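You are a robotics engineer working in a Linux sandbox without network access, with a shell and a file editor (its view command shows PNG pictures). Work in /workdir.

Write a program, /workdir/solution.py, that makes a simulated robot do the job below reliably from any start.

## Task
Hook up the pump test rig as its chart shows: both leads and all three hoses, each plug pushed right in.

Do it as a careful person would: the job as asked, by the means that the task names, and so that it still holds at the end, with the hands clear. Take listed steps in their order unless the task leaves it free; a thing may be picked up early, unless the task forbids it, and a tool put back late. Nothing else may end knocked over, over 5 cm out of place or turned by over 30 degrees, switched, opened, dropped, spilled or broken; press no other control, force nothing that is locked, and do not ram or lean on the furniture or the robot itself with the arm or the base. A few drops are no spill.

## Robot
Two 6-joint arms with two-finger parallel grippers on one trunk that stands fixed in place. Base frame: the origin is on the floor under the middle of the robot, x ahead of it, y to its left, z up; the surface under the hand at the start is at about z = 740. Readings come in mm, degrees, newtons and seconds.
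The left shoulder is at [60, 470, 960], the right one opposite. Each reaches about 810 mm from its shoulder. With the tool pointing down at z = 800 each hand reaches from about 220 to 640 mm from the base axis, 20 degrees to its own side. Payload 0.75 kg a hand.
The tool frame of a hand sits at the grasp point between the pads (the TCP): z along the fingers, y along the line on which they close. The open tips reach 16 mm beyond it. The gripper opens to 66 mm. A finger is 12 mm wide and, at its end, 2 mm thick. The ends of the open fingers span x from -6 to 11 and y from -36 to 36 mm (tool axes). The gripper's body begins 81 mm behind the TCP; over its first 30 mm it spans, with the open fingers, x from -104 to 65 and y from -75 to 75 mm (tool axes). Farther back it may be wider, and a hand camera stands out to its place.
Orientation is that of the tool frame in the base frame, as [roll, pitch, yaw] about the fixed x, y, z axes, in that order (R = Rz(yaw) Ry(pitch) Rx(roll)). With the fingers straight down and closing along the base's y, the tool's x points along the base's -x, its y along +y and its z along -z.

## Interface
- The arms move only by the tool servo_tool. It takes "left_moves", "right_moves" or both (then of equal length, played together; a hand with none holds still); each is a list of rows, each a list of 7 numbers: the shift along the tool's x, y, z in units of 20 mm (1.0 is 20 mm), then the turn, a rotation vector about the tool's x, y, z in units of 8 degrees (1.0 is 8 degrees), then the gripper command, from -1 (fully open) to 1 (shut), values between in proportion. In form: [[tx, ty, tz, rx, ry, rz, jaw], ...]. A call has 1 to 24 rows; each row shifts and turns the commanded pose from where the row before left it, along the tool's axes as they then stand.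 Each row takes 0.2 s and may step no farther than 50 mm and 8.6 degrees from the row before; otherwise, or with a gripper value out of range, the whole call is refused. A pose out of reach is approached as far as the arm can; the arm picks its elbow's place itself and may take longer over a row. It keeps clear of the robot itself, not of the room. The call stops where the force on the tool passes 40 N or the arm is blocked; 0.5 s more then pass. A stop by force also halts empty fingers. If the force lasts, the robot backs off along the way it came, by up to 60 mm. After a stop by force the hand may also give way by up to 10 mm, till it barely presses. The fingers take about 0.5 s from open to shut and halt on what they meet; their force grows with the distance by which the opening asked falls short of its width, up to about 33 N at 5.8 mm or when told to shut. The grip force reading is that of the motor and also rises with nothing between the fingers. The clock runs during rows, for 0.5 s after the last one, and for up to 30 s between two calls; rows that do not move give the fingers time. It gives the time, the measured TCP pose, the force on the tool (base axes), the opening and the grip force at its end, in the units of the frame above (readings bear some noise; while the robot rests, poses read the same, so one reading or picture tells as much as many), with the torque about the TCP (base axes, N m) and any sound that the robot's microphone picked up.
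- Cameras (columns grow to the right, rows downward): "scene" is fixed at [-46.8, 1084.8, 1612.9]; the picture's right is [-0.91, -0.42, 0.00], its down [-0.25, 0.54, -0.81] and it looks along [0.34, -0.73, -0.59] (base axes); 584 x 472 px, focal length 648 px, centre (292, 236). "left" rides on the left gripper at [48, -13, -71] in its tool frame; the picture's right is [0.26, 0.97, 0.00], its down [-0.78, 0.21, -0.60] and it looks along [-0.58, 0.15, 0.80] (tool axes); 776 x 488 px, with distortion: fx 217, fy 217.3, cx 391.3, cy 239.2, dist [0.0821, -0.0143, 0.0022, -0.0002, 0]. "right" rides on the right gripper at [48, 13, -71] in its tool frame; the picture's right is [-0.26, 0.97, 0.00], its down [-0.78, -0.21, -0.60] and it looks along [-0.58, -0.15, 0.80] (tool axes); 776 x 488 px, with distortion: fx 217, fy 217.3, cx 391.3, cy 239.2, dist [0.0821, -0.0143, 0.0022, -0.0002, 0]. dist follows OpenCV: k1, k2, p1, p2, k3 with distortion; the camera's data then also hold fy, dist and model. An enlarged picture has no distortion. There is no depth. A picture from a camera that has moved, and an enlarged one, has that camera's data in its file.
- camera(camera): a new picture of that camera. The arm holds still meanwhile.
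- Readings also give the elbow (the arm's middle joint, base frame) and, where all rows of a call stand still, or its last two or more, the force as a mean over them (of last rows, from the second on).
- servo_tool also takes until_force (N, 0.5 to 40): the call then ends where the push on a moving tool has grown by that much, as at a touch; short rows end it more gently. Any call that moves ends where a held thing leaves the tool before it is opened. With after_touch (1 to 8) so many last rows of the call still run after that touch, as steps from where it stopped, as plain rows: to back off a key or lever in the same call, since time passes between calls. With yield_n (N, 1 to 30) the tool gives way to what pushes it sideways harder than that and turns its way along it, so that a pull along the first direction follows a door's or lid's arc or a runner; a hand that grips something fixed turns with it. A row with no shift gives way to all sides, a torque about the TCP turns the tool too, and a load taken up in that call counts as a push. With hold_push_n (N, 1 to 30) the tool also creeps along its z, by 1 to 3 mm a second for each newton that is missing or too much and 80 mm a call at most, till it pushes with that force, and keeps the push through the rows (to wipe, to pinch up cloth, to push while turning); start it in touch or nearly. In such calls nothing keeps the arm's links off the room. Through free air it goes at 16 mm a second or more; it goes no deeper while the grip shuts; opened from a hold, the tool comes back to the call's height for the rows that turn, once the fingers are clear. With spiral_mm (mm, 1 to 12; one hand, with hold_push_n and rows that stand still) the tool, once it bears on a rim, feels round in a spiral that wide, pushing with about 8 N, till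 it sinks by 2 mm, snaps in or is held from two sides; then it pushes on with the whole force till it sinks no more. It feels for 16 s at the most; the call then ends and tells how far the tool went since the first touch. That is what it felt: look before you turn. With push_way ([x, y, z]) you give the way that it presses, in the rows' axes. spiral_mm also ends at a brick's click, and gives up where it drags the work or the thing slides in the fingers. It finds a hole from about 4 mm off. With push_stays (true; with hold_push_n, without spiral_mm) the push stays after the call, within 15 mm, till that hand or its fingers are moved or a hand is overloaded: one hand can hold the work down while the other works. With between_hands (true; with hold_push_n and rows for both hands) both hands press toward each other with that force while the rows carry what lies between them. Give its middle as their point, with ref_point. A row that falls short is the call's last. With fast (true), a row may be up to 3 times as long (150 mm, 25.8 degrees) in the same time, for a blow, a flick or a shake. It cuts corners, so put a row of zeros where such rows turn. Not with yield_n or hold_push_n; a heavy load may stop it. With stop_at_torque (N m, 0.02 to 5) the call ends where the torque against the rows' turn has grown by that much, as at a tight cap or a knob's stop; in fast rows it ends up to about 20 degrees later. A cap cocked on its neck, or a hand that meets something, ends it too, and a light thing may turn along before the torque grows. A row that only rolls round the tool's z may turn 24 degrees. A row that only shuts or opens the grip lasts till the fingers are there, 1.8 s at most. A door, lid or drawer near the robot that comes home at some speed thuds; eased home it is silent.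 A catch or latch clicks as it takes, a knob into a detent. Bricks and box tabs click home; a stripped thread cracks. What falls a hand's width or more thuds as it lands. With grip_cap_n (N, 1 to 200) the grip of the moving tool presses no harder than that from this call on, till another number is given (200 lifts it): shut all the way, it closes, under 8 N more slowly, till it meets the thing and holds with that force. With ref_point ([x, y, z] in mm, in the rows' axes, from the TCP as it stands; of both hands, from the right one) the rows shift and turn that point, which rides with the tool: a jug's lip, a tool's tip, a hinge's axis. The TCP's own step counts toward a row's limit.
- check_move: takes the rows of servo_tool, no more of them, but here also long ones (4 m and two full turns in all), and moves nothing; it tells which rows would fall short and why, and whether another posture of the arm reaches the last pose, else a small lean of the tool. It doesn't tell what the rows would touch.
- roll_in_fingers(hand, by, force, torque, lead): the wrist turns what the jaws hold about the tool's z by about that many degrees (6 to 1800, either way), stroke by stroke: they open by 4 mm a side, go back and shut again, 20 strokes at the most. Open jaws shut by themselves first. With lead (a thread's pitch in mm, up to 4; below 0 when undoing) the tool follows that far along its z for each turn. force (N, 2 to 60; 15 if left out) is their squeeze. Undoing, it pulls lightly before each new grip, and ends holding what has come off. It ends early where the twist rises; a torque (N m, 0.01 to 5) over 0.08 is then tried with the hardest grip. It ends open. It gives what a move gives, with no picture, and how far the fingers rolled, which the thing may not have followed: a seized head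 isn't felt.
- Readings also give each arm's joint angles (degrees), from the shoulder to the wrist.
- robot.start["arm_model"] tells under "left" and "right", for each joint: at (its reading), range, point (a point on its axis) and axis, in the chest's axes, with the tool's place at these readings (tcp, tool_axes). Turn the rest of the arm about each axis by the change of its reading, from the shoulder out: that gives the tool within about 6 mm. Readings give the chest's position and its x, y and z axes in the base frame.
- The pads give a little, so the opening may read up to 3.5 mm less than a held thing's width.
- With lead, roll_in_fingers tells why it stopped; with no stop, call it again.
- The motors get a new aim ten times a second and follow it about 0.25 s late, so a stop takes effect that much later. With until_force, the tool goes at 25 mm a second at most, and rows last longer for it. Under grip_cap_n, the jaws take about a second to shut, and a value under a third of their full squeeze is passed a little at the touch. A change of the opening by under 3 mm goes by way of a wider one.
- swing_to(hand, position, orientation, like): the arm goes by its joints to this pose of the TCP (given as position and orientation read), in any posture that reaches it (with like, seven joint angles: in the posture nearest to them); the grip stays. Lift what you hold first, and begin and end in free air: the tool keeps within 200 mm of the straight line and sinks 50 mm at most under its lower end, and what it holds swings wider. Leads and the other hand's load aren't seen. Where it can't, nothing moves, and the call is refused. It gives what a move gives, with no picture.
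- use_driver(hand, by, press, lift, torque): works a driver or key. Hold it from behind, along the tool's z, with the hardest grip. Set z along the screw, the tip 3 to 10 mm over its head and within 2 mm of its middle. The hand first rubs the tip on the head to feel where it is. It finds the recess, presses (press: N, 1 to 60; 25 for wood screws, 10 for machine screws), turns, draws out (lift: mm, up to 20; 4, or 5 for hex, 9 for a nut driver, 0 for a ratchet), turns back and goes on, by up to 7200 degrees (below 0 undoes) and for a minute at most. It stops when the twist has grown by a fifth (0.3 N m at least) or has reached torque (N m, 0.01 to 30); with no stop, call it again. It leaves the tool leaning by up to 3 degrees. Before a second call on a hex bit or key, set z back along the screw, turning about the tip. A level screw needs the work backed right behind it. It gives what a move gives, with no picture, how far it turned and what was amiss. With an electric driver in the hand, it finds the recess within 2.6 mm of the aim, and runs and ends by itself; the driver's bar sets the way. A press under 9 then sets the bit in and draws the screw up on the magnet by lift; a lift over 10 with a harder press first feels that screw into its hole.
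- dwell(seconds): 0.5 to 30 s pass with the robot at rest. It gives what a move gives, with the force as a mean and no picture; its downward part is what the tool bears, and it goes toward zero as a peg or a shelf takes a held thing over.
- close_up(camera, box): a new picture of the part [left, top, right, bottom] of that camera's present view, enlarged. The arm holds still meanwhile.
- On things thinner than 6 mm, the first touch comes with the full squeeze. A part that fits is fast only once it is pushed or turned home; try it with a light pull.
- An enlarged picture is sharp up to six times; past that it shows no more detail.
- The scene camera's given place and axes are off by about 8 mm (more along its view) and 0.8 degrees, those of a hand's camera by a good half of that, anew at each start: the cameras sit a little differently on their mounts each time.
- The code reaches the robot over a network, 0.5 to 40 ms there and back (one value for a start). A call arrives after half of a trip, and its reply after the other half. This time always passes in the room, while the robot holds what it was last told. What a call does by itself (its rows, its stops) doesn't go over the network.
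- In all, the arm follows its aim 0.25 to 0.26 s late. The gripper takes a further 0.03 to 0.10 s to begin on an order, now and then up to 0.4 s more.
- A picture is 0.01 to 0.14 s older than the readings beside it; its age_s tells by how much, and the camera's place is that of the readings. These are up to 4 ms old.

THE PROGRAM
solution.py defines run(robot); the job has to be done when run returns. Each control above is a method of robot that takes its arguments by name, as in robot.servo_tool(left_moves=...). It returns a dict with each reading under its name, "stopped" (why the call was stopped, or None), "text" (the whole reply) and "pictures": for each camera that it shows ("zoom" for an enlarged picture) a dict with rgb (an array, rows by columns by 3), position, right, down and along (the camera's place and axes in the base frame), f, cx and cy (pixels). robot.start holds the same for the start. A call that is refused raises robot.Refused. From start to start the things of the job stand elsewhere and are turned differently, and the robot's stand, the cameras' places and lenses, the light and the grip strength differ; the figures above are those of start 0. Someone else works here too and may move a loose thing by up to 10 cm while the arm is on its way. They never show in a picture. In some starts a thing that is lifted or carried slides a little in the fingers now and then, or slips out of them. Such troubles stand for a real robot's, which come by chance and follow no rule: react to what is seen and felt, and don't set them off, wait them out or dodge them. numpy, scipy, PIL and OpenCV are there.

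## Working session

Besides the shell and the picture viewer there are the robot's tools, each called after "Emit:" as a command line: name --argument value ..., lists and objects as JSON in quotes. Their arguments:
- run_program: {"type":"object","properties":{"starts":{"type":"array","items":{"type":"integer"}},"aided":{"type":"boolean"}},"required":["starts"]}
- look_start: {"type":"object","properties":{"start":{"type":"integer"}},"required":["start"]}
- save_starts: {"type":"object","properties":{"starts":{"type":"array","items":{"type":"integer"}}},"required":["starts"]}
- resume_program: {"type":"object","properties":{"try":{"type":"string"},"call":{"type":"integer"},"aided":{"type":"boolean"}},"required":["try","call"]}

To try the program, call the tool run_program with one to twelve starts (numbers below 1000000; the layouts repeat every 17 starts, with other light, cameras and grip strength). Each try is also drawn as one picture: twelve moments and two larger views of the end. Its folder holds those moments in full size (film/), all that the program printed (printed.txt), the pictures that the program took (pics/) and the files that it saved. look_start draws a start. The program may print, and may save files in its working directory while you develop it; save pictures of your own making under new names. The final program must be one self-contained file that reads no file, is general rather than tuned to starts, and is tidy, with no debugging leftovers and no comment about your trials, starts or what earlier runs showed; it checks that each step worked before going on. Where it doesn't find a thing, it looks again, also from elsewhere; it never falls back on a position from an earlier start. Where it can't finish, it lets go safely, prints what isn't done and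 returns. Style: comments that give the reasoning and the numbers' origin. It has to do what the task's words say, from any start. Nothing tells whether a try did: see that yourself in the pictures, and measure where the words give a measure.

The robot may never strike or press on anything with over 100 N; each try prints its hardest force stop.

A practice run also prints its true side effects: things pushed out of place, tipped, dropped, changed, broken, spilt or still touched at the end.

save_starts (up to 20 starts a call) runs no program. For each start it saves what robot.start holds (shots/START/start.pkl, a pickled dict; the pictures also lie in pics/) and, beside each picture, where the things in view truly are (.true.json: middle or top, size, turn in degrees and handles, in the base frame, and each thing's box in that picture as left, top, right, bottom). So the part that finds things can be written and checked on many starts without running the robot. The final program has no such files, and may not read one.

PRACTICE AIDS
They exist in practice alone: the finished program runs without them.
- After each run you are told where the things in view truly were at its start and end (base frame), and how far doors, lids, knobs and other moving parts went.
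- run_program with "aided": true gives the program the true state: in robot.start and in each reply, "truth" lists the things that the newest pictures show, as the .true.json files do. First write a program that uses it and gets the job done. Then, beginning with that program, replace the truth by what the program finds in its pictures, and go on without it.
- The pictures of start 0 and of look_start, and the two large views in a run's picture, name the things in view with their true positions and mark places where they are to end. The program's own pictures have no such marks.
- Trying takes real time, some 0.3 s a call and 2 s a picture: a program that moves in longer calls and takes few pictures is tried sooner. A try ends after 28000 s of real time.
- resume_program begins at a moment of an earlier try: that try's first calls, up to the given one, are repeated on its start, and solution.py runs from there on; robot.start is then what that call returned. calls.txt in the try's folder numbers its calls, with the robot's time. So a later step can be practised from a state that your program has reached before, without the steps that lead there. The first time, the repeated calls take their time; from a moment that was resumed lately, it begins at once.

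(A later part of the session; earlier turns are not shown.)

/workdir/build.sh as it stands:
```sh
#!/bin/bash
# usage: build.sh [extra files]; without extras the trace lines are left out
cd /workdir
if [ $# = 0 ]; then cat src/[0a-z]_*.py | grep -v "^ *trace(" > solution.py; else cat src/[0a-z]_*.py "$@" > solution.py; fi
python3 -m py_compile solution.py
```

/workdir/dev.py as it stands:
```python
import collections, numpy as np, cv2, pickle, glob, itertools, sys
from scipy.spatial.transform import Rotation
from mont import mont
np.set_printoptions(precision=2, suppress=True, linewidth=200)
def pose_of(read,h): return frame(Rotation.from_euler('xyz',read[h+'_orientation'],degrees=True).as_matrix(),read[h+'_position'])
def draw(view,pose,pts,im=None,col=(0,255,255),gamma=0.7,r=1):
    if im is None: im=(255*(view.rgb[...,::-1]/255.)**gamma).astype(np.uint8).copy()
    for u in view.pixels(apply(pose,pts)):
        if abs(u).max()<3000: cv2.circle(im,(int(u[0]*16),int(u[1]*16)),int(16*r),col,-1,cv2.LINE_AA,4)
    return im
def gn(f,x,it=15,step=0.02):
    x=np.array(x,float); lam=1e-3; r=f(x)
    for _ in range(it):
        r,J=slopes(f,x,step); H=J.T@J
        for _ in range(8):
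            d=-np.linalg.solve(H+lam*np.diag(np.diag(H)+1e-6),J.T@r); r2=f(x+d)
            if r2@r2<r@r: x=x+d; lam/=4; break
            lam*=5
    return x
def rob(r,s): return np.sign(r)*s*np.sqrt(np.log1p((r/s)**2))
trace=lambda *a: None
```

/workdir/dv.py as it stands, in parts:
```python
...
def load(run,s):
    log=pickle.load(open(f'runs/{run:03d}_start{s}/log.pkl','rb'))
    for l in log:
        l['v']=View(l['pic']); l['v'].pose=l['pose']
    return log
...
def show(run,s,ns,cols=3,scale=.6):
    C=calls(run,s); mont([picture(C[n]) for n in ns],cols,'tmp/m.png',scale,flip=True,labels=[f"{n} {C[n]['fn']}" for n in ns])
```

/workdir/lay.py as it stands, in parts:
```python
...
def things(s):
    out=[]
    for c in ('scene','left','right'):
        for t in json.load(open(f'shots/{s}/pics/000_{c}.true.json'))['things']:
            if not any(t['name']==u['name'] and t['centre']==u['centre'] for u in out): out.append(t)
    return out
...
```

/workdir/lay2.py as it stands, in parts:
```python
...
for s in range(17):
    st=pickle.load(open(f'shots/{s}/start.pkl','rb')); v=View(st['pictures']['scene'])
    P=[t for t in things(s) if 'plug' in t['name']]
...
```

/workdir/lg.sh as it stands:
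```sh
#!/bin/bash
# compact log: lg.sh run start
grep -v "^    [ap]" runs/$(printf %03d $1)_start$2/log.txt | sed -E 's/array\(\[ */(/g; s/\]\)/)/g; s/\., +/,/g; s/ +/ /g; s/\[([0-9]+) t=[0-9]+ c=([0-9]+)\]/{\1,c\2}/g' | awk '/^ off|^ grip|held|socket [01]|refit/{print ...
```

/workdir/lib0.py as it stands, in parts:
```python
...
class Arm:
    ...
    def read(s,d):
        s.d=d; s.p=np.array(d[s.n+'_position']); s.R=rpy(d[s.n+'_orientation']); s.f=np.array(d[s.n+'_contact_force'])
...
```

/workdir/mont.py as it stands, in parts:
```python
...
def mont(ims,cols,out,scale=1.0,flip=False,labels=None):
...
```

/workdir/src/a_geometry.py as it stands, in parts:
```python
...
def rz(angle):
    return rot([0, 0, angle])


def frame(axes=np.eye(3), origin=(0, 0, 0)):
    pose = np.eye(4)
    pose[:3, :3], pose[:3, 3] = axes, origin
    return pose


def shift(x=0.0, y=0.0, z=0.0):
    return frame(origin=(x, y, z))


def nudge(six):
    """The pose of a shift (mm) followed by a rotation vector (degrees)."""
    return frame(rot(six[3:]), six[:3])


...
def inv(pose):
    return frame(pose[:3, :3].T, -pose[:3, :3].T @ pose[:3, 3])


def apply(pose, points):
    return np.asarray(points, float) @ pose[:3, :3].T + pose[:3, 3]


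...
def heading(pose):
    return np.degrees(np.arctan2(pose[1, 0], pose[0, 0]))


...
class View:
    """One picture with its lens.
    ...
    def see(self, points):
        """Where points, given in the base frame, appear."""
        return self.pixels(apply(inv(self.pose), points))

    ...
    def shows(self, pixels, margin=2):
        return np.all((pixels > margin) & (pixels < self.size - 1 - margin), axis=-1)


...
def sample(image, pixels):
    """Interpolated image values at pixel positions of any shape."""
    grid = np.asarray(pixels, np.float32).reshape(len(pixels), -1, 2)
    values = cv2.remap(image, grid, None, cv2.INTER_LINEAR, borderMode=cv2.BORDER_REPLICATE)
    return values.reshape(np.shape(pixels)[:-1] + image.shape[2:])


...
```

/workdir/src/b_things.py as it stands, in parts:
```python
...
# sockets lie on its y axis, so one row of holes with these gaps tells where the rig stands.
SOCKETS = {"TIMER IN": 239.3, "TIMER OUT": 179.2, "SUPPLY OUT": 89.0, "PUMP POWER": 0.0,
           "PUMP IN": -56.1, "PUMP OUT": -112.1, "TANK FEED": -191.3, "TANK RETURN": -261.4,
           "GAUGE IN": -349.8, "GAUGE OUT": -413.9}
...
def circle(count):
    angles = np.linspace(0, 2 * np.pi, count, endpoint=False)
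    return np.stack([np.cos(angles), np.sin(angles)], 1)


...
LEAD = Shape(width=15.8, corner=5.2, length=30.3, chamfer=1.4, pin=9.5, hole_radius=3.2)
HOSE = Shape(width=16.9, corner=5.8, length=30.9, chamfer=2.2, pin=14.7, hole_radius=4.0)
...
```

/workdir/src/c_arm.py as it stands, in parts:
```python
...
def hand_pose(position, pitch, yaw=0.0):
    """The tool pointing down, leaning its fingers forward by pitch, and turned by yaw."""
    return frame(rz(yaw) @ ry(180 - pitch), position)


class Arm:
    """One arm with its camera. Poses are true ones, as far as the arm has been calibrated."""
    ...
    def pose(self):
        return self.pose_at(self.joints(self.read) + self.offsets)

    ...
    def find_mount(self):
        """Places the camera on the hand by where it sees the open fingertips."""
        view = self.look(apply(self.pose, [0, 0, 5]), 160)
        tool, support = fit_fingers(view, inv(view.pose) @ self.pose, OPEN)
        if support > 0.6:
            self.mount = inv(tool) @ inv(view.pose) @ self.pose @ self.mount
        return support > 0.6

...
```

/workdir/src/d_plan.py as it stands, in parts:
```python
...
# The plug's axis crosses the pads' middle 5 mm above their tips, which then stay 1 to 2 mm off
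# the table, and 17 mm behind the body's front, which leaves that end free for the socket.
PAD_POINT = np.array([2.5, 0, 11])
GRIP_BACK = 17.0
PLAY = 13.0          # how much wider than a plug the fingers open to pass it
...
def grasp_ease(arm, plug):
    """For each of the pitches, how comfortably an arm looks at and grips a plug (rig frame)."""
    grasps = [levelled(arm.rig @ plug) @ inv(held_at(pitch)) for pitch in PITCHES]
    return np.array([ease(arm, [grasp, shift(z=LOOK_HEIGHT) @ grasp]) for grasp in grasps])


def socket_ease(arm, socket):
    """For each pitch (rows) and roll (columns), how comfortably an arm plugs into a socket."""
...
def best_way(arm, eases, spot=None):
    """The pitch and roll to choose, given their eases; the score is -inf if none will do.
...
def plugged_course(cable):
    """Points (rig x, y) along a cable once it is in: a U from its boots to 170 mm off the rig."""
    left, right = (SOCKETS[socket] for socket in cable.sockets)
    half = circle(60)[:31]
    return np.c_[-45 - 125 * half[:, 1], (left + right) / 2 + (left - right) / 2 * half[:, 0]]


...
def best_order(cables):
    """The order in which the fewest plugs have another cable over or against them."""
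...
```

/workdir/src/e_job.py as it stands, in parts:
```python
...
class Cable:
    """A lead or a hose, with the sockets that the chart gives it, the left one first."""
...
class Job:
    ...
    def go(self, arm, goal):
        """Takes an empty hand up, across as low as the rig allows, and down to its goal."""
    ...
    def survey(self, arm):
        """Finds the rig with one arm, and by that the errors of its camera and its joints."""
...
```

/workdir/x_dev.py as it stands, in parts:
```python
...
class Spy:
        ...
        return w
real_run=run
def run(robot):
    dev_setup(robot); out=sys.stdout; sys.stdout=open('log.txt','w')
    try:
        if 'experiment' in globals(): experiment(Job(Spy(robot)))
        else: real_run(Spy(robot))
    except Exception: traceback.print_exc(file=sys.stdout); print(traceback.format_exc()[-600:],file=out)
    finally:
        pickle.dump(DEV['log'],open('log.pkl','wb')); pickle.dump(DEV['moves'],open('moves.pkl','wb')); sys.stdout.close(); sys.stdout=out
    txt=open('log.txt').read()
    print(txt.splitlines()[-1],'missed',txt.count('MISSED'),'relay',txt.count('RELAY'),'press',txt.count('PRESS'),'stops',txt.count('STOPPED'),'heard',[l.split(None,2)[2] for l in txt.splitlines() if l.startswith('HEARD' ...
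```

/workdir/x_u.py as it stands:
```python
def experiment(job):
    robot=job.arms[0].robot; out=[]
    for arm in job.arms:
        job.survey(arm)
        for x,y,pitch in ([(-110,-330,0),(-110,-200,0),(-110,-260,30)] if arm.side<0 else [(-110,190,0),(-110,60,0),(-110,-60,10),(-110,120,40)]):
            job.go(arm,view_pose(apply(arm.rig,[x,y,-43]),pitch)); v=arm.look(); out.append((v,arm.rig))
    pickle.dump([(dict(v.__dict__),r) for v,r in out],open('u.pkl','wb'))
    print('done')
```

```bash
cd /workdir && for s in 0 4 12; do ./lg.sh 16 $s 200 | grep -B1 -A7 PRESS | grep -v "inspect.* -\?0\.[0-4]"; grep -A14 PRESS runs/016_start$s/log.txt | grep "^    p" | tail -9; done; echo; awk '/== red TIMER IN/,/snap/' runs/016_start0/log.txt | tail -12 | cut -c1-90;  grep -A1 -m2 snap runs/016_start0/log.txt
```

```text
{60,c388}{61,c388}inspect SUPPLY OUT 0.85
== PRESS red SUPPLY OUT 9.8 left 35 10 |{62,c390} refit 1.0 [-0.5 0.2 0.9 -0. -3.2 -0.2] 792.7 | off [ 0.4 -0.7 0.3] [ 0.5 -0.5 1.5] | grip 15.5
{75,c423}{76,c423}inspect GAUGE IN 1.36
== PRESS yellow GAUGE IN 10.5 right 40 0 |{77,c425} refit 1.0 [ 1.1 -0.6 -0.1 0. 0. -0.8] 790.8 | off [ 0. 0.2 -0.4] [-0.9 0.3 1.7] | grip 16.0
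All ten plugs are seen right in.
    p 3 [13.5 -0.1 -0.2] [-6.5 -0.2  4.2] 
    p 6 [13.6 -0.2 -0.3] [-9.7 -2.   3.6] 
    p 9 [14.1 -0.3 -0.3] [-9.8  0.5  3.4] 
    p 11 [14.3 -0.5 -0.3] [-14.8  -2.1   1.5] 
    p 14 [14.4 -0.5 -0.3] [-16.1  -3.2   2.4] 
    p 16 [14.5 -0.7 -0.2] [-19.1  -1.2   0.6] 
    p 19 [14.6 -0.7 -0.3] [-24.7  -4.3   1.6] 
    p 22 [14.9 -1.  -0.5] [-29.2  -3.3   1. ] 
    p 25 [14.8 -1.  -0.6] [-30.2  -3.1  -0.9] 
{78,c440}{79,c440}inspect PUMP POWER 0.89
== PRESS black PUMP POWER 11.2 left 35 0 |{80,c442} refit 0.93 [ 1.7 0.9 -0.6 0. -1.3 0.3] 790.4 | off [-0.4 1.8 -0.4] [-2.2 2.8 1.5] | grip 15.1
    p 0 [ 8.6 -0.1 -0.1] [-5.8  3.4  4.2] 
    p 3 [ 9.  -0.1 -0.2] [-9.3  2.8  3.2] 
    p 5 [ 9.2 -0.1 -0.5] [-14.3   3.5   4. ] 
    p 8 [ 9.2 -0.1 -0.4] [-13.7   4.3   1.8] 
    p 11 [ 9.2 -0.1 -0.5] [-16.3   5.5   2.8] 
    p 14 [ 9.3 -0.1 -0.6] [-19.1   4.6   1. ] 
    p 17 [ 9.4 -0.1 -0.6] [-23.2   5.4   0.4] 
    p 20 [ 9.3 -0.2 -0.3] [-27.    5.1  -0.1] 
    p 23 [ 9.9 -0.3  0.2] [-29.7   4.7   1.3] 
{77,c408}{78,c408}inspect GAUGE IN 0.82
== PRESS yellow GAUGE IN 10.5 right 40 0 |{79,c410} refit 1.0 [ 1.2 0.2 -0.1 -0. -0.3 -0.4] 791.0 | off [0.7 0.7 0.1] [-0.2 -0.2 2.1] | grip 15.9
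{82,c432}{83,c432}inspect GAUGE OUT 0.69
All ten plugs are seen right in.
    p 3 [14.6  0.2 -0.4] [-9.7 -3.7  6.1] 
    p 5 [14.6  0.1 -0.5] [-13.4  -2.9   4.4] 
    p 8 [14.7  0.1 -0.4] [-13.6  -2.9   4.8] 
    p 11 [14.9 -0.1 -0.6] [-23.7  -5.5   5.7] 
    p 13 [14.9 -0.2 -0.4] [-24.   -5.1   5.9] 
    p 16 [14.9 -0.3 -0.5] [-25.6  -3.1   4.7] 
    p 19 [14.9 -0.2 -0.4] [-29.4  -3.4   4.9] 
    p 22 [15.3 -0.3  0.1] [-32.7  -3.5   3.5] 
    p 25 [15.4 -0.3  0.2] [-34.2  -4.2   5.4] 

    a [-11.3   0.7   0.1] [-3.   0.3  1.5]
    a [-9.8 -0.1 -0.4] [-3.1  1.3  1.1]
    a [-7.4 -1.1  0.5] [-3.2  0.5  0.2]
    a [-6.5  0.8 -0.4] [-2.6  0.8  1.8]
    a [-3.2  0.3 -1.4] [-2.2  0.5  2.5]
    a [-3.1  0.4 -1.2] [-3.3  0.7  0.6]
    a [-1.3 -0.1  0.1] [-5.4  0.5  1.7]
    a [ 0.  -0.1  0.1] [-7.2  0.1  2.2]
    p 0 [ 1.6 -0.3  0.1] [-8.8  0.3  4.2] 
    p 1 [ 2.2 -0.2  0.2] [-10.4   0.5   5.1] 
    p 3 [ 3.9 -0.1  0.4] [-10.6  -0.2   3.4] 
    p 3 [ 6.1 -0.2  0.2] [-11.2   1.2   3.8] snap
    p 12 [14.9  0.5  0.5] [-14.1   2.7  -1.4] snap
    p 11 [14.9  0.5  0.4] [-17.7   6.6   1.1] 
--
    p 14 [14.3 -0.8 -0.4] [-14.8  -0.3  -2.3] snap
    p 11 [14.5 -0.8 -0.6] [-20.7  -5.4   3.6] 
```

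```bash
cd /workdir && python3 - <<'EOF'
s=open('x_dev.py').read()
s=s.replace("if 'experiment' in globals(): experiment(Job(Spy(robot)))","if 'experiment' in globals(): experiment(resumed_job(robot))")
s=s.replace("real_run=run\n","""def resumed_job(robot):
    spy=Spy(robot); now=robot.start
    if 'left' not in now.get('pictures',{}) or 'right' not in now['pictures']:
        now=dict(robot.camera(camera='left')); now['pictures']={**now['pictures'],**robot.camera(camera='right')['pictures']}
        now={**robot.start,**now}; spy.start=now
    return Job(spy)
real_run=run
""")
open('x_dev.py','w').write(s)
EOF
./build.sh x_dev.py x_u.py
```

```text
(no output)
```

Emit:
resume_program --try "016_start0" --call 449 --aided true

```text
start 0: the program ran to its end; ended at 720 s after 18 calls; force stops 0; side effects: none; picture: runs/018_start0/film.png
truly, at the start (base frame, mm): red lead middle [328.0, 513.0, 743.0]; red power plug middle [443.0, 467.0, 748.0], turned -128.0 degrees; red power plug middle [399.0, 412.0, 748.0], turned -128.0 degrees; black lead middle [360.0, 279.0, 743.0]; black power plug middle [473.0, 328.0, 748.0], turned -83.0 degrees; black power plug middle [482.0, 259.0, 748.0], turned -83.0 degrees; blue hose middle [290.0, 243.0, 745.0]; blue hose plug middle [410.0, 205.0, 749.0], turned -123.0 degrees; blue hose plug middle [371.0, 148.0, 748.0], turned -124.0 degrees; yellow hose middle [338.0, 31.0, 744.0]; yellow hose plug middle [462.0, 47.0, 748.0], turned -99.0 degrees; yellow hose plug middle [452.0, -22.0, 748.0], turned -99.0 degrees; green hose middle [342.0, -143.0, 744.0]; green hose plug middle [444.0, -71.0, 748.0], turned -71.0 degrees; green hose plug middle [467.0, -137.0, 748.0], turned -71.0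 degrees; cell pack middle [320.0, -305.0, 748.0], turned 0.0 degrees
truly, at the end (base frame, mm): red lead middle [396.0, 395.0, 766.0]; red power plug middle [507.0, 468.0, 791.0], turned -89.0 degrees; red power plug middle [510.0, 318.0, 792.0], turned -90.0 degrees; black lead middle [401.0, 318.0, 766.0]; black power plug middle [510.0, 408.0, 792.0], turned -90.0 degrees; black power plug middle [510.0, 229.0, 792.0], turned -90.0 degrees; blue hose middle [397.0, 105.0, 767.0]; blue hose plug middle [512.0, 173.0, 792.0], turned -90.0 degrees; blue hose plug middle [512.0, 38.0, 792.0], turned -90.0 degrees; yellow hose middle [408.0, -1.0, 769.0]; yellow hose plug middle [512.0, 117.0, 792.0], turned -89.0 degrees; yellow hose plug middle [512.0, -120.0, 792.0], turned -90.0 degrees; green hose middle [399.0, -103.0, 765.0]; green hose plug middle [512.0, -32.0, 792.0], turned -90.0 degrees; green hose plug middle [512.0, -184.0, 792.0], turned -90.0 degrees; cell pack middle [320.0, -305.0, 748.0], turned 0.0 degrees
truly, parts that move: brown spares box right front ear turns from 90 (shut) to 0 (open) degrees: -0 at the start, -0 to -0 on the way, -0 at the end
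Traceback (most recent call last):
  File "solution.py", line 1383, in run
    if 'experiment' in globals(): experiment(resumed_job(robot))
                                  ~~~~~~~~~~^^^^^^^^^^^^^^^^^^^^
  File "solution.py", line 1393, in experiment
    job.survey(arm)
    ~~~~~~~~~~^^^^^
  File "solution.py", line 1180, in survey
    raise Failed("the rig's sockets were not found")
<run_path>.Failed: the rig's sockets were not found

<run_path>.Failed: the rig's sockets were not found missed 0 relay 0 press 0 stops 0 heard [] calls 16 []
```

```bash
cd /workdir && head -2 runs/016_start0/log.txt && python3 - <<'EOF'
import re
L=open('runs/016_start0/log.txt').read().splitlines()[:2]
cal=[[[float(x) for x in g.split()] for g in re.findall(r'\[([^\]]*)\]',l)[:2]] for l in L]
s=open('x_u.py').read()
s=s.replace("        job.survey(arm)\n",f"        rig,off={cal}[arm.side>0]; job.go(arm,hand_pose([420,arm.side*150,1050],50)); arm.find_mount(); arm.rig=nudge(np.array(rig)); arm.offsets=np.array(off)\n")
open('x_u.py','w').write(s)
EOF
./build.sh x_dev.py x_u.py
```

```text
right [512.2 237.3 790.9   0.    0.    1. ] [-0.   0.2 -0.1  1.7  0.9 -1.2] [7, 8, 4, 6]
left [509.7 215.6 791.7   0.    0.   -1.6] [ 0.  -0.4  0.5 -4.2  2.3 -0. ] [9, 10, 3, 8]
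```

Emit:
resume_program --try "016_start0" --call 449 --aided true

```text
start 0: the program ran to its end; ended at 724 s after 21 calls; force stops 0; side effects: none; picture: runs/019_start0/film.png
truly, at the start (base frame, mm): red lead middle [328.0, 513.0, 743.0]; red power plug middle [443.0, 467.0, 748.0], turned -128.0 degrees; red power plug middle [399.0, 412.0, 748.0], turned -128.0 degrees; black lead middle [360.0, 279.0, 743.0]; black power plug middle [473.0, 328.0, 748.0], turned -83.0 degrees; black power plug middle [482.0, 259.0, 748.0], turned -83.0 degrees; blue hose middle [290.0, 243.0, 745.0]; blue hose plug middle [410.0, 205.0, 749.0], turned -123.0 degrees; blue hose plug middle [371.0, 148.0, 748.0], turned -124.0 degrees; yellow hose middle [338.0, 31.0, 744.0]; yellow hose plug middle [462.0, 47.0, 748.0], turned -99.0 degrees; yellow hose plug middle [452.0, -22.0, 748.0], turned -99.0 degrees; green hose middle [342.0, -143.0, 744.0]; green hose plug middle [444.0, -71.0, 748.0], turned -71.0 degrees; green hose plug middle [467.0, -137.0, 748.0], turned -71.0 degrees; cell pack middle [320.0, -305.0, 748.0], turned 0.0 degrees
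truly, at the end (base frame, mm): red lead middle [396.0, 395.0, 766.0]; red power plug middle [507.0, 468.0, 791.0], turned -89.0 degrees; red power plug middle [510.0, 318.0, 792.0], turned -90.0 degrees; black lead middle [401.0, 318.0, 766.0]; black power plug middle [510.0, 408.0, 792.0], turned -90.0 degrees; black power plug middle [510.0, 229.0, 792.0], turned -90.0 degrees; blue hose middle [397.0, 105.0, 767.0]; blue hose plug middle [512.0, 173.0, 792.0], turned -90.0 degrees; blue hose plug middle [512.0, 38.0, 792.0], turned -90.0 degrees; yellow hose middle [408.0, -1.0, 769.0]; yellow hose plug middle [512.0, 117.0, 792.0], turned -89.0 degrees; yellow hose plug middle [512.0, -120.0, 792.0], turned -90.0 degrees; green hose middle [399.0, -103.0, 765.0]; green hose plug middle [512.0, -32.0, 792.0], turned -90.0 degrees; green hose plug middle [512.0, -184.0, 792.0], turned -90.0 degrees; brown spares box right front ear middle [280.0, -471.0, 741.0], turned to -0.0 degrees (shut 90.0, open 0.0)
truly, parts that move: brown spares box right front ear turns from 90 (shut) to 0 (open) degrees: -0 at the start, -0 to -0 on the way, -0 at the end
done missed 0 relay 0 press 0 stops 0 heard [] calls 19 []
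```

```bash
cd /workdir && cat > t9.py <<'EOF'
exec(open('dv.py').read())
U=pickle.load(open('runs/019_start0/u.pkl','rb')); V=[]
for d,r in U:
    v=View.__new__(View); v.__dict__.update(d); V.append((v,r))
# fit a cubic Bezier to each cable in 3D by maximising tint in all views
from scipy.optimize import minimize
cabs=[("red","TIMER IN","SUPPLY OUT"),("black","TIMER OUT","PUMP POWER"),("blue","PUMP IN","TANK FEED"),("yellow","PUMP OUT","GAUGE IN"),("green","TANK RETURN","GAUGE OUT")]
ims=[]
for z in (-20,-46):
    x,y=np.meshgrid(np.arange(10,-240,-.8),np.arange(300,-470,-.8),indexing='ij'); P=np.stack([x,y,np.full_like(x,z)],-1)
    im=np.zeros(x.shape+(3,)); best=np.full(x.shape,1e9)
    for k in (0,1,3,4,5):
        v,r=V[k]; W=apply(r,P); px=v.see(W); d=np.abs(W[...,1]-v.pose[1,3])+1e4*~v.shows(px)
        m=d<best; im[m]=sample(v.rgb,px)[m]; best=np.minimum(best,d)
    im=(255*(im[...,::-1]/255)**.7).astype(np.uint8).copy()
    for c,a,b in cabs:
        for p in plugged_course(Cable(c,LEAD,a,b)): cv2.circle(im,(int((300-p[1])/.8),int((10-p[0])/.8)),1,(255,0,255),-1)
    for xx in (0,-50,-100,-150,-200): cv2.putText(im,str(xx),(0,int((10-xx)/.8)+4),0,.4,(0,255,255))
    ims.append(im)
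a=mont([draw(V[k][0],np.eye(4),np.zeros((0,3))) for k in (2,6)],2,'tmp/a.png',.62,flip=True); a=cv2.imread('tmp/a.png')
mont(ims+[a],1,'tmp/m.png',1)
EOF
OMP_NUM_THREADS=1 python3 t9.py
```

```text
(no output)
```

View /workdir/tmp/m.png

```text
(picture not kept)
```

```bash
cd /workdir && ls src runs | tr '\n' ' ' && cat > pl.py <<'EOF'
exec(open('dv.py').read())
class Fake:
    def __init__(s,n): s.start=pickle.load(open(f'shots/{n}/start.pkl','rb'))
R=Fake(0); arms=[Arm(R,'right'),Arm(R,'left')]
def study(back,twists):
    global GRIP_BACK
    GRIP_BACK=back; res=collections.defaultdict(list)
    for rx_,ry_ in ((475,79),(475,229),(525,129),(525,229),(575,179),(575,79)):
        for a in arms: a.rig=shift(rx_,ry_,791.3)
        for sock in SOCKETS:
            S={a:socket_ease(a,sock) for a in arms}
            for x,dy in itertools.product((-45,-115),(-70,0,70)):
                y=np.clip(SOCKETS[sock]+dy,-470,290)
                G={(a,yaw):grasp_ease(a,frame(rz(yaw),(x-back,y,-43.3))@shift(back)) for a in arms for yaw in range(-60,61,10) if S[a].max()>=0}
                for yaw in range(-40,41,10):
                    res[sock].append([max([best_way(a,np.minimum(G[a,yaw+t][:,None],S[a])).score-.15*abs(t) for a in arms if S[a].max()>=0 for t in tw],default=-np.inf) for tw in twists])
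    for sock,r in res.items():
        r=np.array(r); print(back,f'{sock:12}','infeasible %',(100*np.mean(r==-np.inf,0)).round(),'below 0 %',(100*np.mean(r<0,0)).round())
if __name__=='__main__': study(float(sys.argv[1]),[(0,),(0,-10,10),(0,-10,10,-20,20)])
EOF
export OMP_NUM_THREADS=1; (python3 pl.py 17 > tmp/p17.txt &  python3 pl.py 20 > tmp/p20.txt; wait); cat tmp/p17.txt tmp/p20.txt
```

```text
runs: 002_start0 003_start0 003_start1 003_start10 003_start3 004_start0 005_start0 006_start1 006_start3 006_start8 007_start0 007_start1 007_start2 007_start3 008_start1 009_start1 010_start1 011_start1 011_start4 012_start1 013_start1 013_start8 014_start1 015_start1 015_start12 015_start7 016_start0 016_start12 016_start2 016_start3 016_start4 017_start0 018_start0 019_start0  src: 0_head.py a_geometry.py b_things.py c_arm.py d_plan.py e_job.py 17.0 TIMER IN     infeasible % [18.  5.  0.] below 0 % [32. 21.  8.]
17.0 TIMER OUT    infeasible % [16.  5.  0.] below 0 % [28. 15.  4.]
17.0 SUPPLY OUT   infeasible % [8. 2. 0.] below 0 % [17.  7.  1.]
17.0 PUMP POWER   infeasible % [4. 1. 0.] below 0 % [7. 4. 1.]
17.0 PUMP IN      infeasible % [1. 0. 0.] below 0 % [3. 2. 0.]
17.0 PUMP OUT     infeasible % [1. 0. 0.] below 0 % [3. 2. 2.]
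17.0 TANK FEED    infeasible % [2. 0. 0.] below 0 % [3. 1. 0.]
17.0 TANK RETURN  infeasible % [4. 1. 0.] below 0 % [5. 3. 1.]
17.0 GAUGE IN     infeasible % [13.  2.  0.] below 0 % [21. 10.  3.]
17.0 GAUGE OUT    infeasible % [5. 2. 0.] below 0 % [27. 15.  7.]
20.0 TIMER IN     infeasible % [8. 1. 0.] below 0 % [26. 18.  7.]
20.0 TIMER OUT    infeasible % [9. 2. 0.] below 0 % [22. 13.  4.]
20.0 SUPPLY OUT   infeasible % [6. 1. 0.] below 0 % [12.  6.  2.]
20.0 PUMP POWER   infeasible % [3. 1. 0.] below 0 % [5. 3. 1.]
20.0 PUMP IN      infeasible % [1. 0. 0.] below 0 % [2. 1. 0.]
20.0 PUMP OUT     infeasible % [1. 0. 0.] below 0 % [2. 1. 1.]
20.0 TANK FEED    infeasible % [2. 0. 0.] below 0 % [3. 1. 0.]
20.0 TANK RETURN  infeasible % [3. 1. 0.] below 0 % [5. 3. 1.]
20.0 GAUGE IN     infeasible % [13.  2.  0.] below 0 % [19.  9.  1.]
20.0 GAUGE OUT    infeasible % [2. 0. 0.] below 0 % [24. 14.  6.]
```

```bash
cd /workdir && cat lay.py | head -20; cat > pl2.py <<'EOF'
exec(open('dv.py').read())
exec(open('lay.py').read().split("if __name__")[0].replace("exec(open('dv.py').read())",""))
import json
def layout(s):
    # rig from the scene camera's sockets is not stored: use the right camera's guess, snapped to the 50 mm grid
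    st=pickle.load(open(f'shots/{s}/start.pkl','rb')); T=things(s)
    P=[t for t in T if 'plug' in t['name']]
    return st,P
for s in range(17):
    st,P=layout(s); print(s,[(t['name'],t['centre'][:2]) for t in things(s) if 'plug' not in t['name'] and 'lead' not in t['name'] and 'hose' not in t['name']],len(P))
EOF
OMP_NUM_THREADS=1 python3 pl2.py 2>&1 | cut -c1-200
```

```text
exec(open('dv.py').read())
import json
def things(s):
    out=[]
    for c in ('scene','left','right'):
        for t in json.load(open(f'shots/{s}/pics/000_{c}.true.json'))['things']:
            if not any(t['name']==u['name'] and t['centre']==u['centre'] for u in out): out.append(t)
    return out
if __name__=='__main__':
  for s in range(17):
    print(s,[(t['name'][:3],t['centre'][:2],t.get('yaw')) for t in things(s) if 'plug' not in t['name'] and 'hose' not in t['name'] and 'lead' not in t['name']], sum('plug' in t['name'] for t in things(s)))
0 [('cell pack', [320.0, -305.0])] 10
1 [('cell pack', [370.0, -355.0])] 10
2 [('cell pack', [320.0, -305.0])] 10
3 [('nozzle pack', [410.0, -455.0])] 10
4 [('cell pack', [320.0, -355.0])] 10
5 [('cell pack', [320.0, -355.0])] 10
6 [('cell pack', [320.0, -405.0])] 10
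7 [('cell pack', [370.0, -355.0])] 10
8 [] 10
9 [('cell pack', [320.0, -405.0])] 10
10 [] 10
11 [('cell pack', [320.0, -355.0])] 10
12 [('cell pack', [320.0, -405.0])] 10
13 [('cell pack', [320.0, -505.0])] 10
14 [] 10
15 [('cell pack', [370.0, -355.0])] 10
16 [('cell pack', [320.0, -405.0])] 10
```

```bash
cd /workdir && python3 - <<'EOF'
def sub(p,a,b):
    s=open(p).read(); assert s.count(a)==1,(p,a,s.count(a)); open(p,'w').write(s.replace(a,b))
sub('src/d_plan.py','''    """Points (rig x, y) along a cable once it is in: a U from its boots to 170 mm off the rig."""
    left, right = (SOCKETS[socket] for socket in cable.sockets)
    half = circle(60)[:31]
    return np.c_[-45 - 125 * half[:, 1], (left + right) / 2 + (left - right) / 2 * half[:, 0]]
''','''    """Points (rig x, y) along a cable once it is in: half an ellipse, the shorter the wider."""
    left, right = (SOCKETS[socket] for socket in cable.sockets)
    across, out = circle(90)[:46].T
    reach = 234 - 0.26 * (left - right)  # 195 mm between near sockets, 172 between the farthest
    return np.c_[-reach * out, (left + right) / 2 + (left - right) / 2 * across]
''')
sub('src/d_plan.py','GRIP_BACK = 17.0','GRIP_BACK = 19.0')
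sub('src/d_plan.py','and 17 mm behind','and 19 mm behind')
EOF
cat > pl2.py <<'EOF'
exec(open('lay.py').read().split("if __name__")[0])
def layout(s):
    T=things(s); c=[t for t in T if t['name']=='cell pack']
    rig=shift(*(np.array(c[0]['centre'][:2])+[205,534] if c else (475,79)),791.3)
    cables=[Cable("red", LEAD, "TIMER IN", "SUPPLY OUT"),Cable("black", LEAD, "TIMER OUT", "PUMP POWER"),Cable("blue", HOSE, "PUMP IN", "TANK FEED"),Cable("yellow", HOSE, "PUMP OUT", "GAUGE IN"),Cable("green", HOSE, "TANK RETURN", "GAUGE OUT")]
    for c in cables:
        c.plugs=sorted((inv(rig)@frame(rz(t['yaw']+90),t['centre'])@shift(12) for t in T if 'plug' in t['name'] and t['name'].startswith(c.colour)),key=lambda p:-p[1,3])
    return rig,cables
if __name__=='__main__':
  for s in range(17):
    rig,cables=layout(s); order=best_order(cables); out=[]
    for a,b in itertools.combinations(order,2):
        for p in b.plugs:
            g=apply(p,[-GRIP_BACK,0,0]); d=np.linalg.norm(plugged_course(a)-g[:2],axis=1).min()
            if d<32: out.append(f'{a.colour}>{b.colour} gap {d:.0f} at ({g[0]:.0f},{g[1]:.0f}) yaw {heading(p):.0f}')
    print(s,rig[:2,3],[c.colour[:3] for c in order],out)
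EOF
OMP_NUM_THREADS=1 python3 pl2.py 2>&1 | cut -c1-260
```

```text
0 [525. 229.] ['gre', 'yel', 'blu', 'bla', 'red'] ['green>yellow gap 18 at (-80,-250) yaw -9', 'black>red gap 31 at (-132,187) yaw -38']
1 [575. 179.] ['blu', 'bla', 'red', 'yel', 'gre'] ['yellow>green gap 26 at (-127,-342) yaw -3']
2 [525. 229.] ['red', 'yel', 'blu', 'bla', 'gre'] ['red>black gap 29 at (-119,75) yaw -14']
3 [475.  79.] ['red', 'bla', 'blu', 'yel', 'gre'] ['red>black gap 31 at (-87,128) yaw -17', 'yellow>green gap 17 at (-116,-338) yaw 24']
4 [525. 179.] ['bla', 'red', 'gre', 'yel', 'blu'] []
5 [525. 179.] ['bla', 'red', 'yel', 'blu', 'gre'] ['black>red gap 24 at (-54,199) yaw 33']
6 [525. 129.] ['red', 'bla', 'blu', 'yel', 'gre'] []
7 [575. 179.] ['red', 'bla', 'blu', 'gre', 'yel'] ['red>black gap 30 at (-95,68) yaw -35', 'blue>yellow gap 6 at (-179,-146) yaw 2']
8 [475.  79.] ['bla', 'red', 'blu', 'yel', 'gre'] ['black>red gap 31 at (-93,199) yaw -3', 'blue>yellow gap 7 at (-72,-192) yaw 27', 'yellow>green gap 19 at (-34,-366) yaw 23']
9 [525. 129.] ['red', 'yel', 'blu', 'bla', 'gre'] ['red>black gap 5 at (-129,103) yaw -10']
10 [475.  79.] ['bla', 'red', 'gre', 'yel', 'blu'] ['black>red gap 23 at (-51,199) yaw -25', 'green>yellow gap 17 at (-57,-248) yaw 35', 'yellow>blue gap 25 at (-16,-138) yaw -4']
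11 [525. 179.] ['yel', 'red', 'bla', 'blu', 'gre'] ['yellow>blue gap 17 at (-81,-109) yaw 24', 'yellow>green gap 11 at (-60,-353) yaw -21', 'red>black gap 22 at (-89,75) yaw 31']
12 [525. 129.] ['bla', 'red', 'blu', 'yel', 'gre'] ['black>red gap 20 at (-137,128) yaw -3', 'black>red gap 25 at (-139,58) yaw -2']
13 [525.  29.] ['bla', 'red', 'blu', 'gre', 'yel'] ['green>yellow gap 12 at (-149,-275) yaw 3']
14 [475.  79.] ['yel', 'blu', 'bla', 'red', 'gre'] ['yellow>blue gap 26 at (-52,-91) yaw -24', 'yellow>green gap 17 at (-61,-325) yaw 11']
15 [575. 179.] ['bla', 'red', 'blu', 'yel', 'gre'] ['black>red gap 8 at (-183,124) yaw -22', 'black>red gap 30 at (-210,59) yaw -22']
16 [525. 129.] ['bla', 'red', 'gre', 'yel', 'blu'] ['black>red gap 18 at (-129,175) yaw 4']
```

```bash
cd /workdir && cat > pl3.py <<'EOF'
exec(open('pl2.py').read().split("if __name__=='__main__':\n  for s")[0])
for s in range(17):
    rig,cables=layout(s)
    todo=[(c,i) for c in cables for i in (0,1)]
    def gap(a,b):
        leg=plugged_course(a[0]); leg=leg[:23] if a[1]==0 else leg[23:]
        p=b[0].plugs[b[1]]; return np.linalg.norm(leg[:,None]-apply(p,[[x,0,0] for x in (0,-10,-20)])[:,:2],axis=2).min()
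    out=[]
    while todo:
        a=max(todo,key=lambda a:min([gap(a,b) for b in todo if b!=a],default=99)); todo.remove(a)
        for b in todo:
            if gap(a,b)<28:
                p=b[0].plugs[b[1]]; g=apply(p,[-19,0,0]); out.append(f'{a[0].sockets[a[1]]}>{b[0].colour}{b[1]} gap {gap(a,b):.0f} at ({g[0]:.0f},{g[1]:.0f})')
    print(s,out)
EOF
OMP_NUM_THREADS=1 python3 pl3.py 2>&1 | cut -c1-260
```

```text
0 ['GAUGE IN>green0 gap 28 at (-88,-302)', 'TIMER OUT>red1 gap 15 at (-132,187)']
1 ['GAUGE IN>green0 gap 17 at (-127,-342)']
2 ['GAUGE IN>green0 gap 23 at (-186,-311)']
3 ['TANK FEED>yellow0 gap 22 at (-132,-212)', 'TANK RETURN>yellow1 gap 5 at (-87,-265)']
4 []
5 ['TIMER OUT>red1 gap 23 at (-54,199)']
6 ['GAUGE IN>green0 gap 27 at (-131,-355)', 'SUPPLY OUT>black0 gap 23 at (-102,67)']
7 ['PUMP OUT>blue1 gap 16 at (-86,-145)']
8 ['GAUGE IN>green0 gap 10 at (-34,-366)', 'PUMP OUT>blue1 gap 4 at (-5,-111)']
9 ['TANK RETURN>yellow1 gap 20 at (-147,-265)']
10 ['PUMP OUT>blue1 gap 25 at (-16,-138)', 'TANK RETURN>yellow1 gap 16 at (-57,-248)', 'TIMER OUT>red1 gap 15 at (-51,199)']
11 ['PUMP OUT>blue1 gap 17 at (-81,-109)', 'TIMER OUT>red1 gap 14 at (-88,155)', 'GAUGE IN>green0 gap 11 at (-60,-353)']
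12 ['SUPPLY OUT>black1 gap 26 at (-70,68)']
13 ['TIMER OUT>red1 gap 27 at (-90,206)', 'GAUGE IN>green0 gap 11 at (-101,-315)']
14 ['GAUGE IN>green0 gap 16 at (-61,-325)', 'PUMP OUT>blue1 gap 16 at (-52,-91)']
15 []
16 ['SUPPLY OUT>black0 gap 16 at (-115,120)']
```

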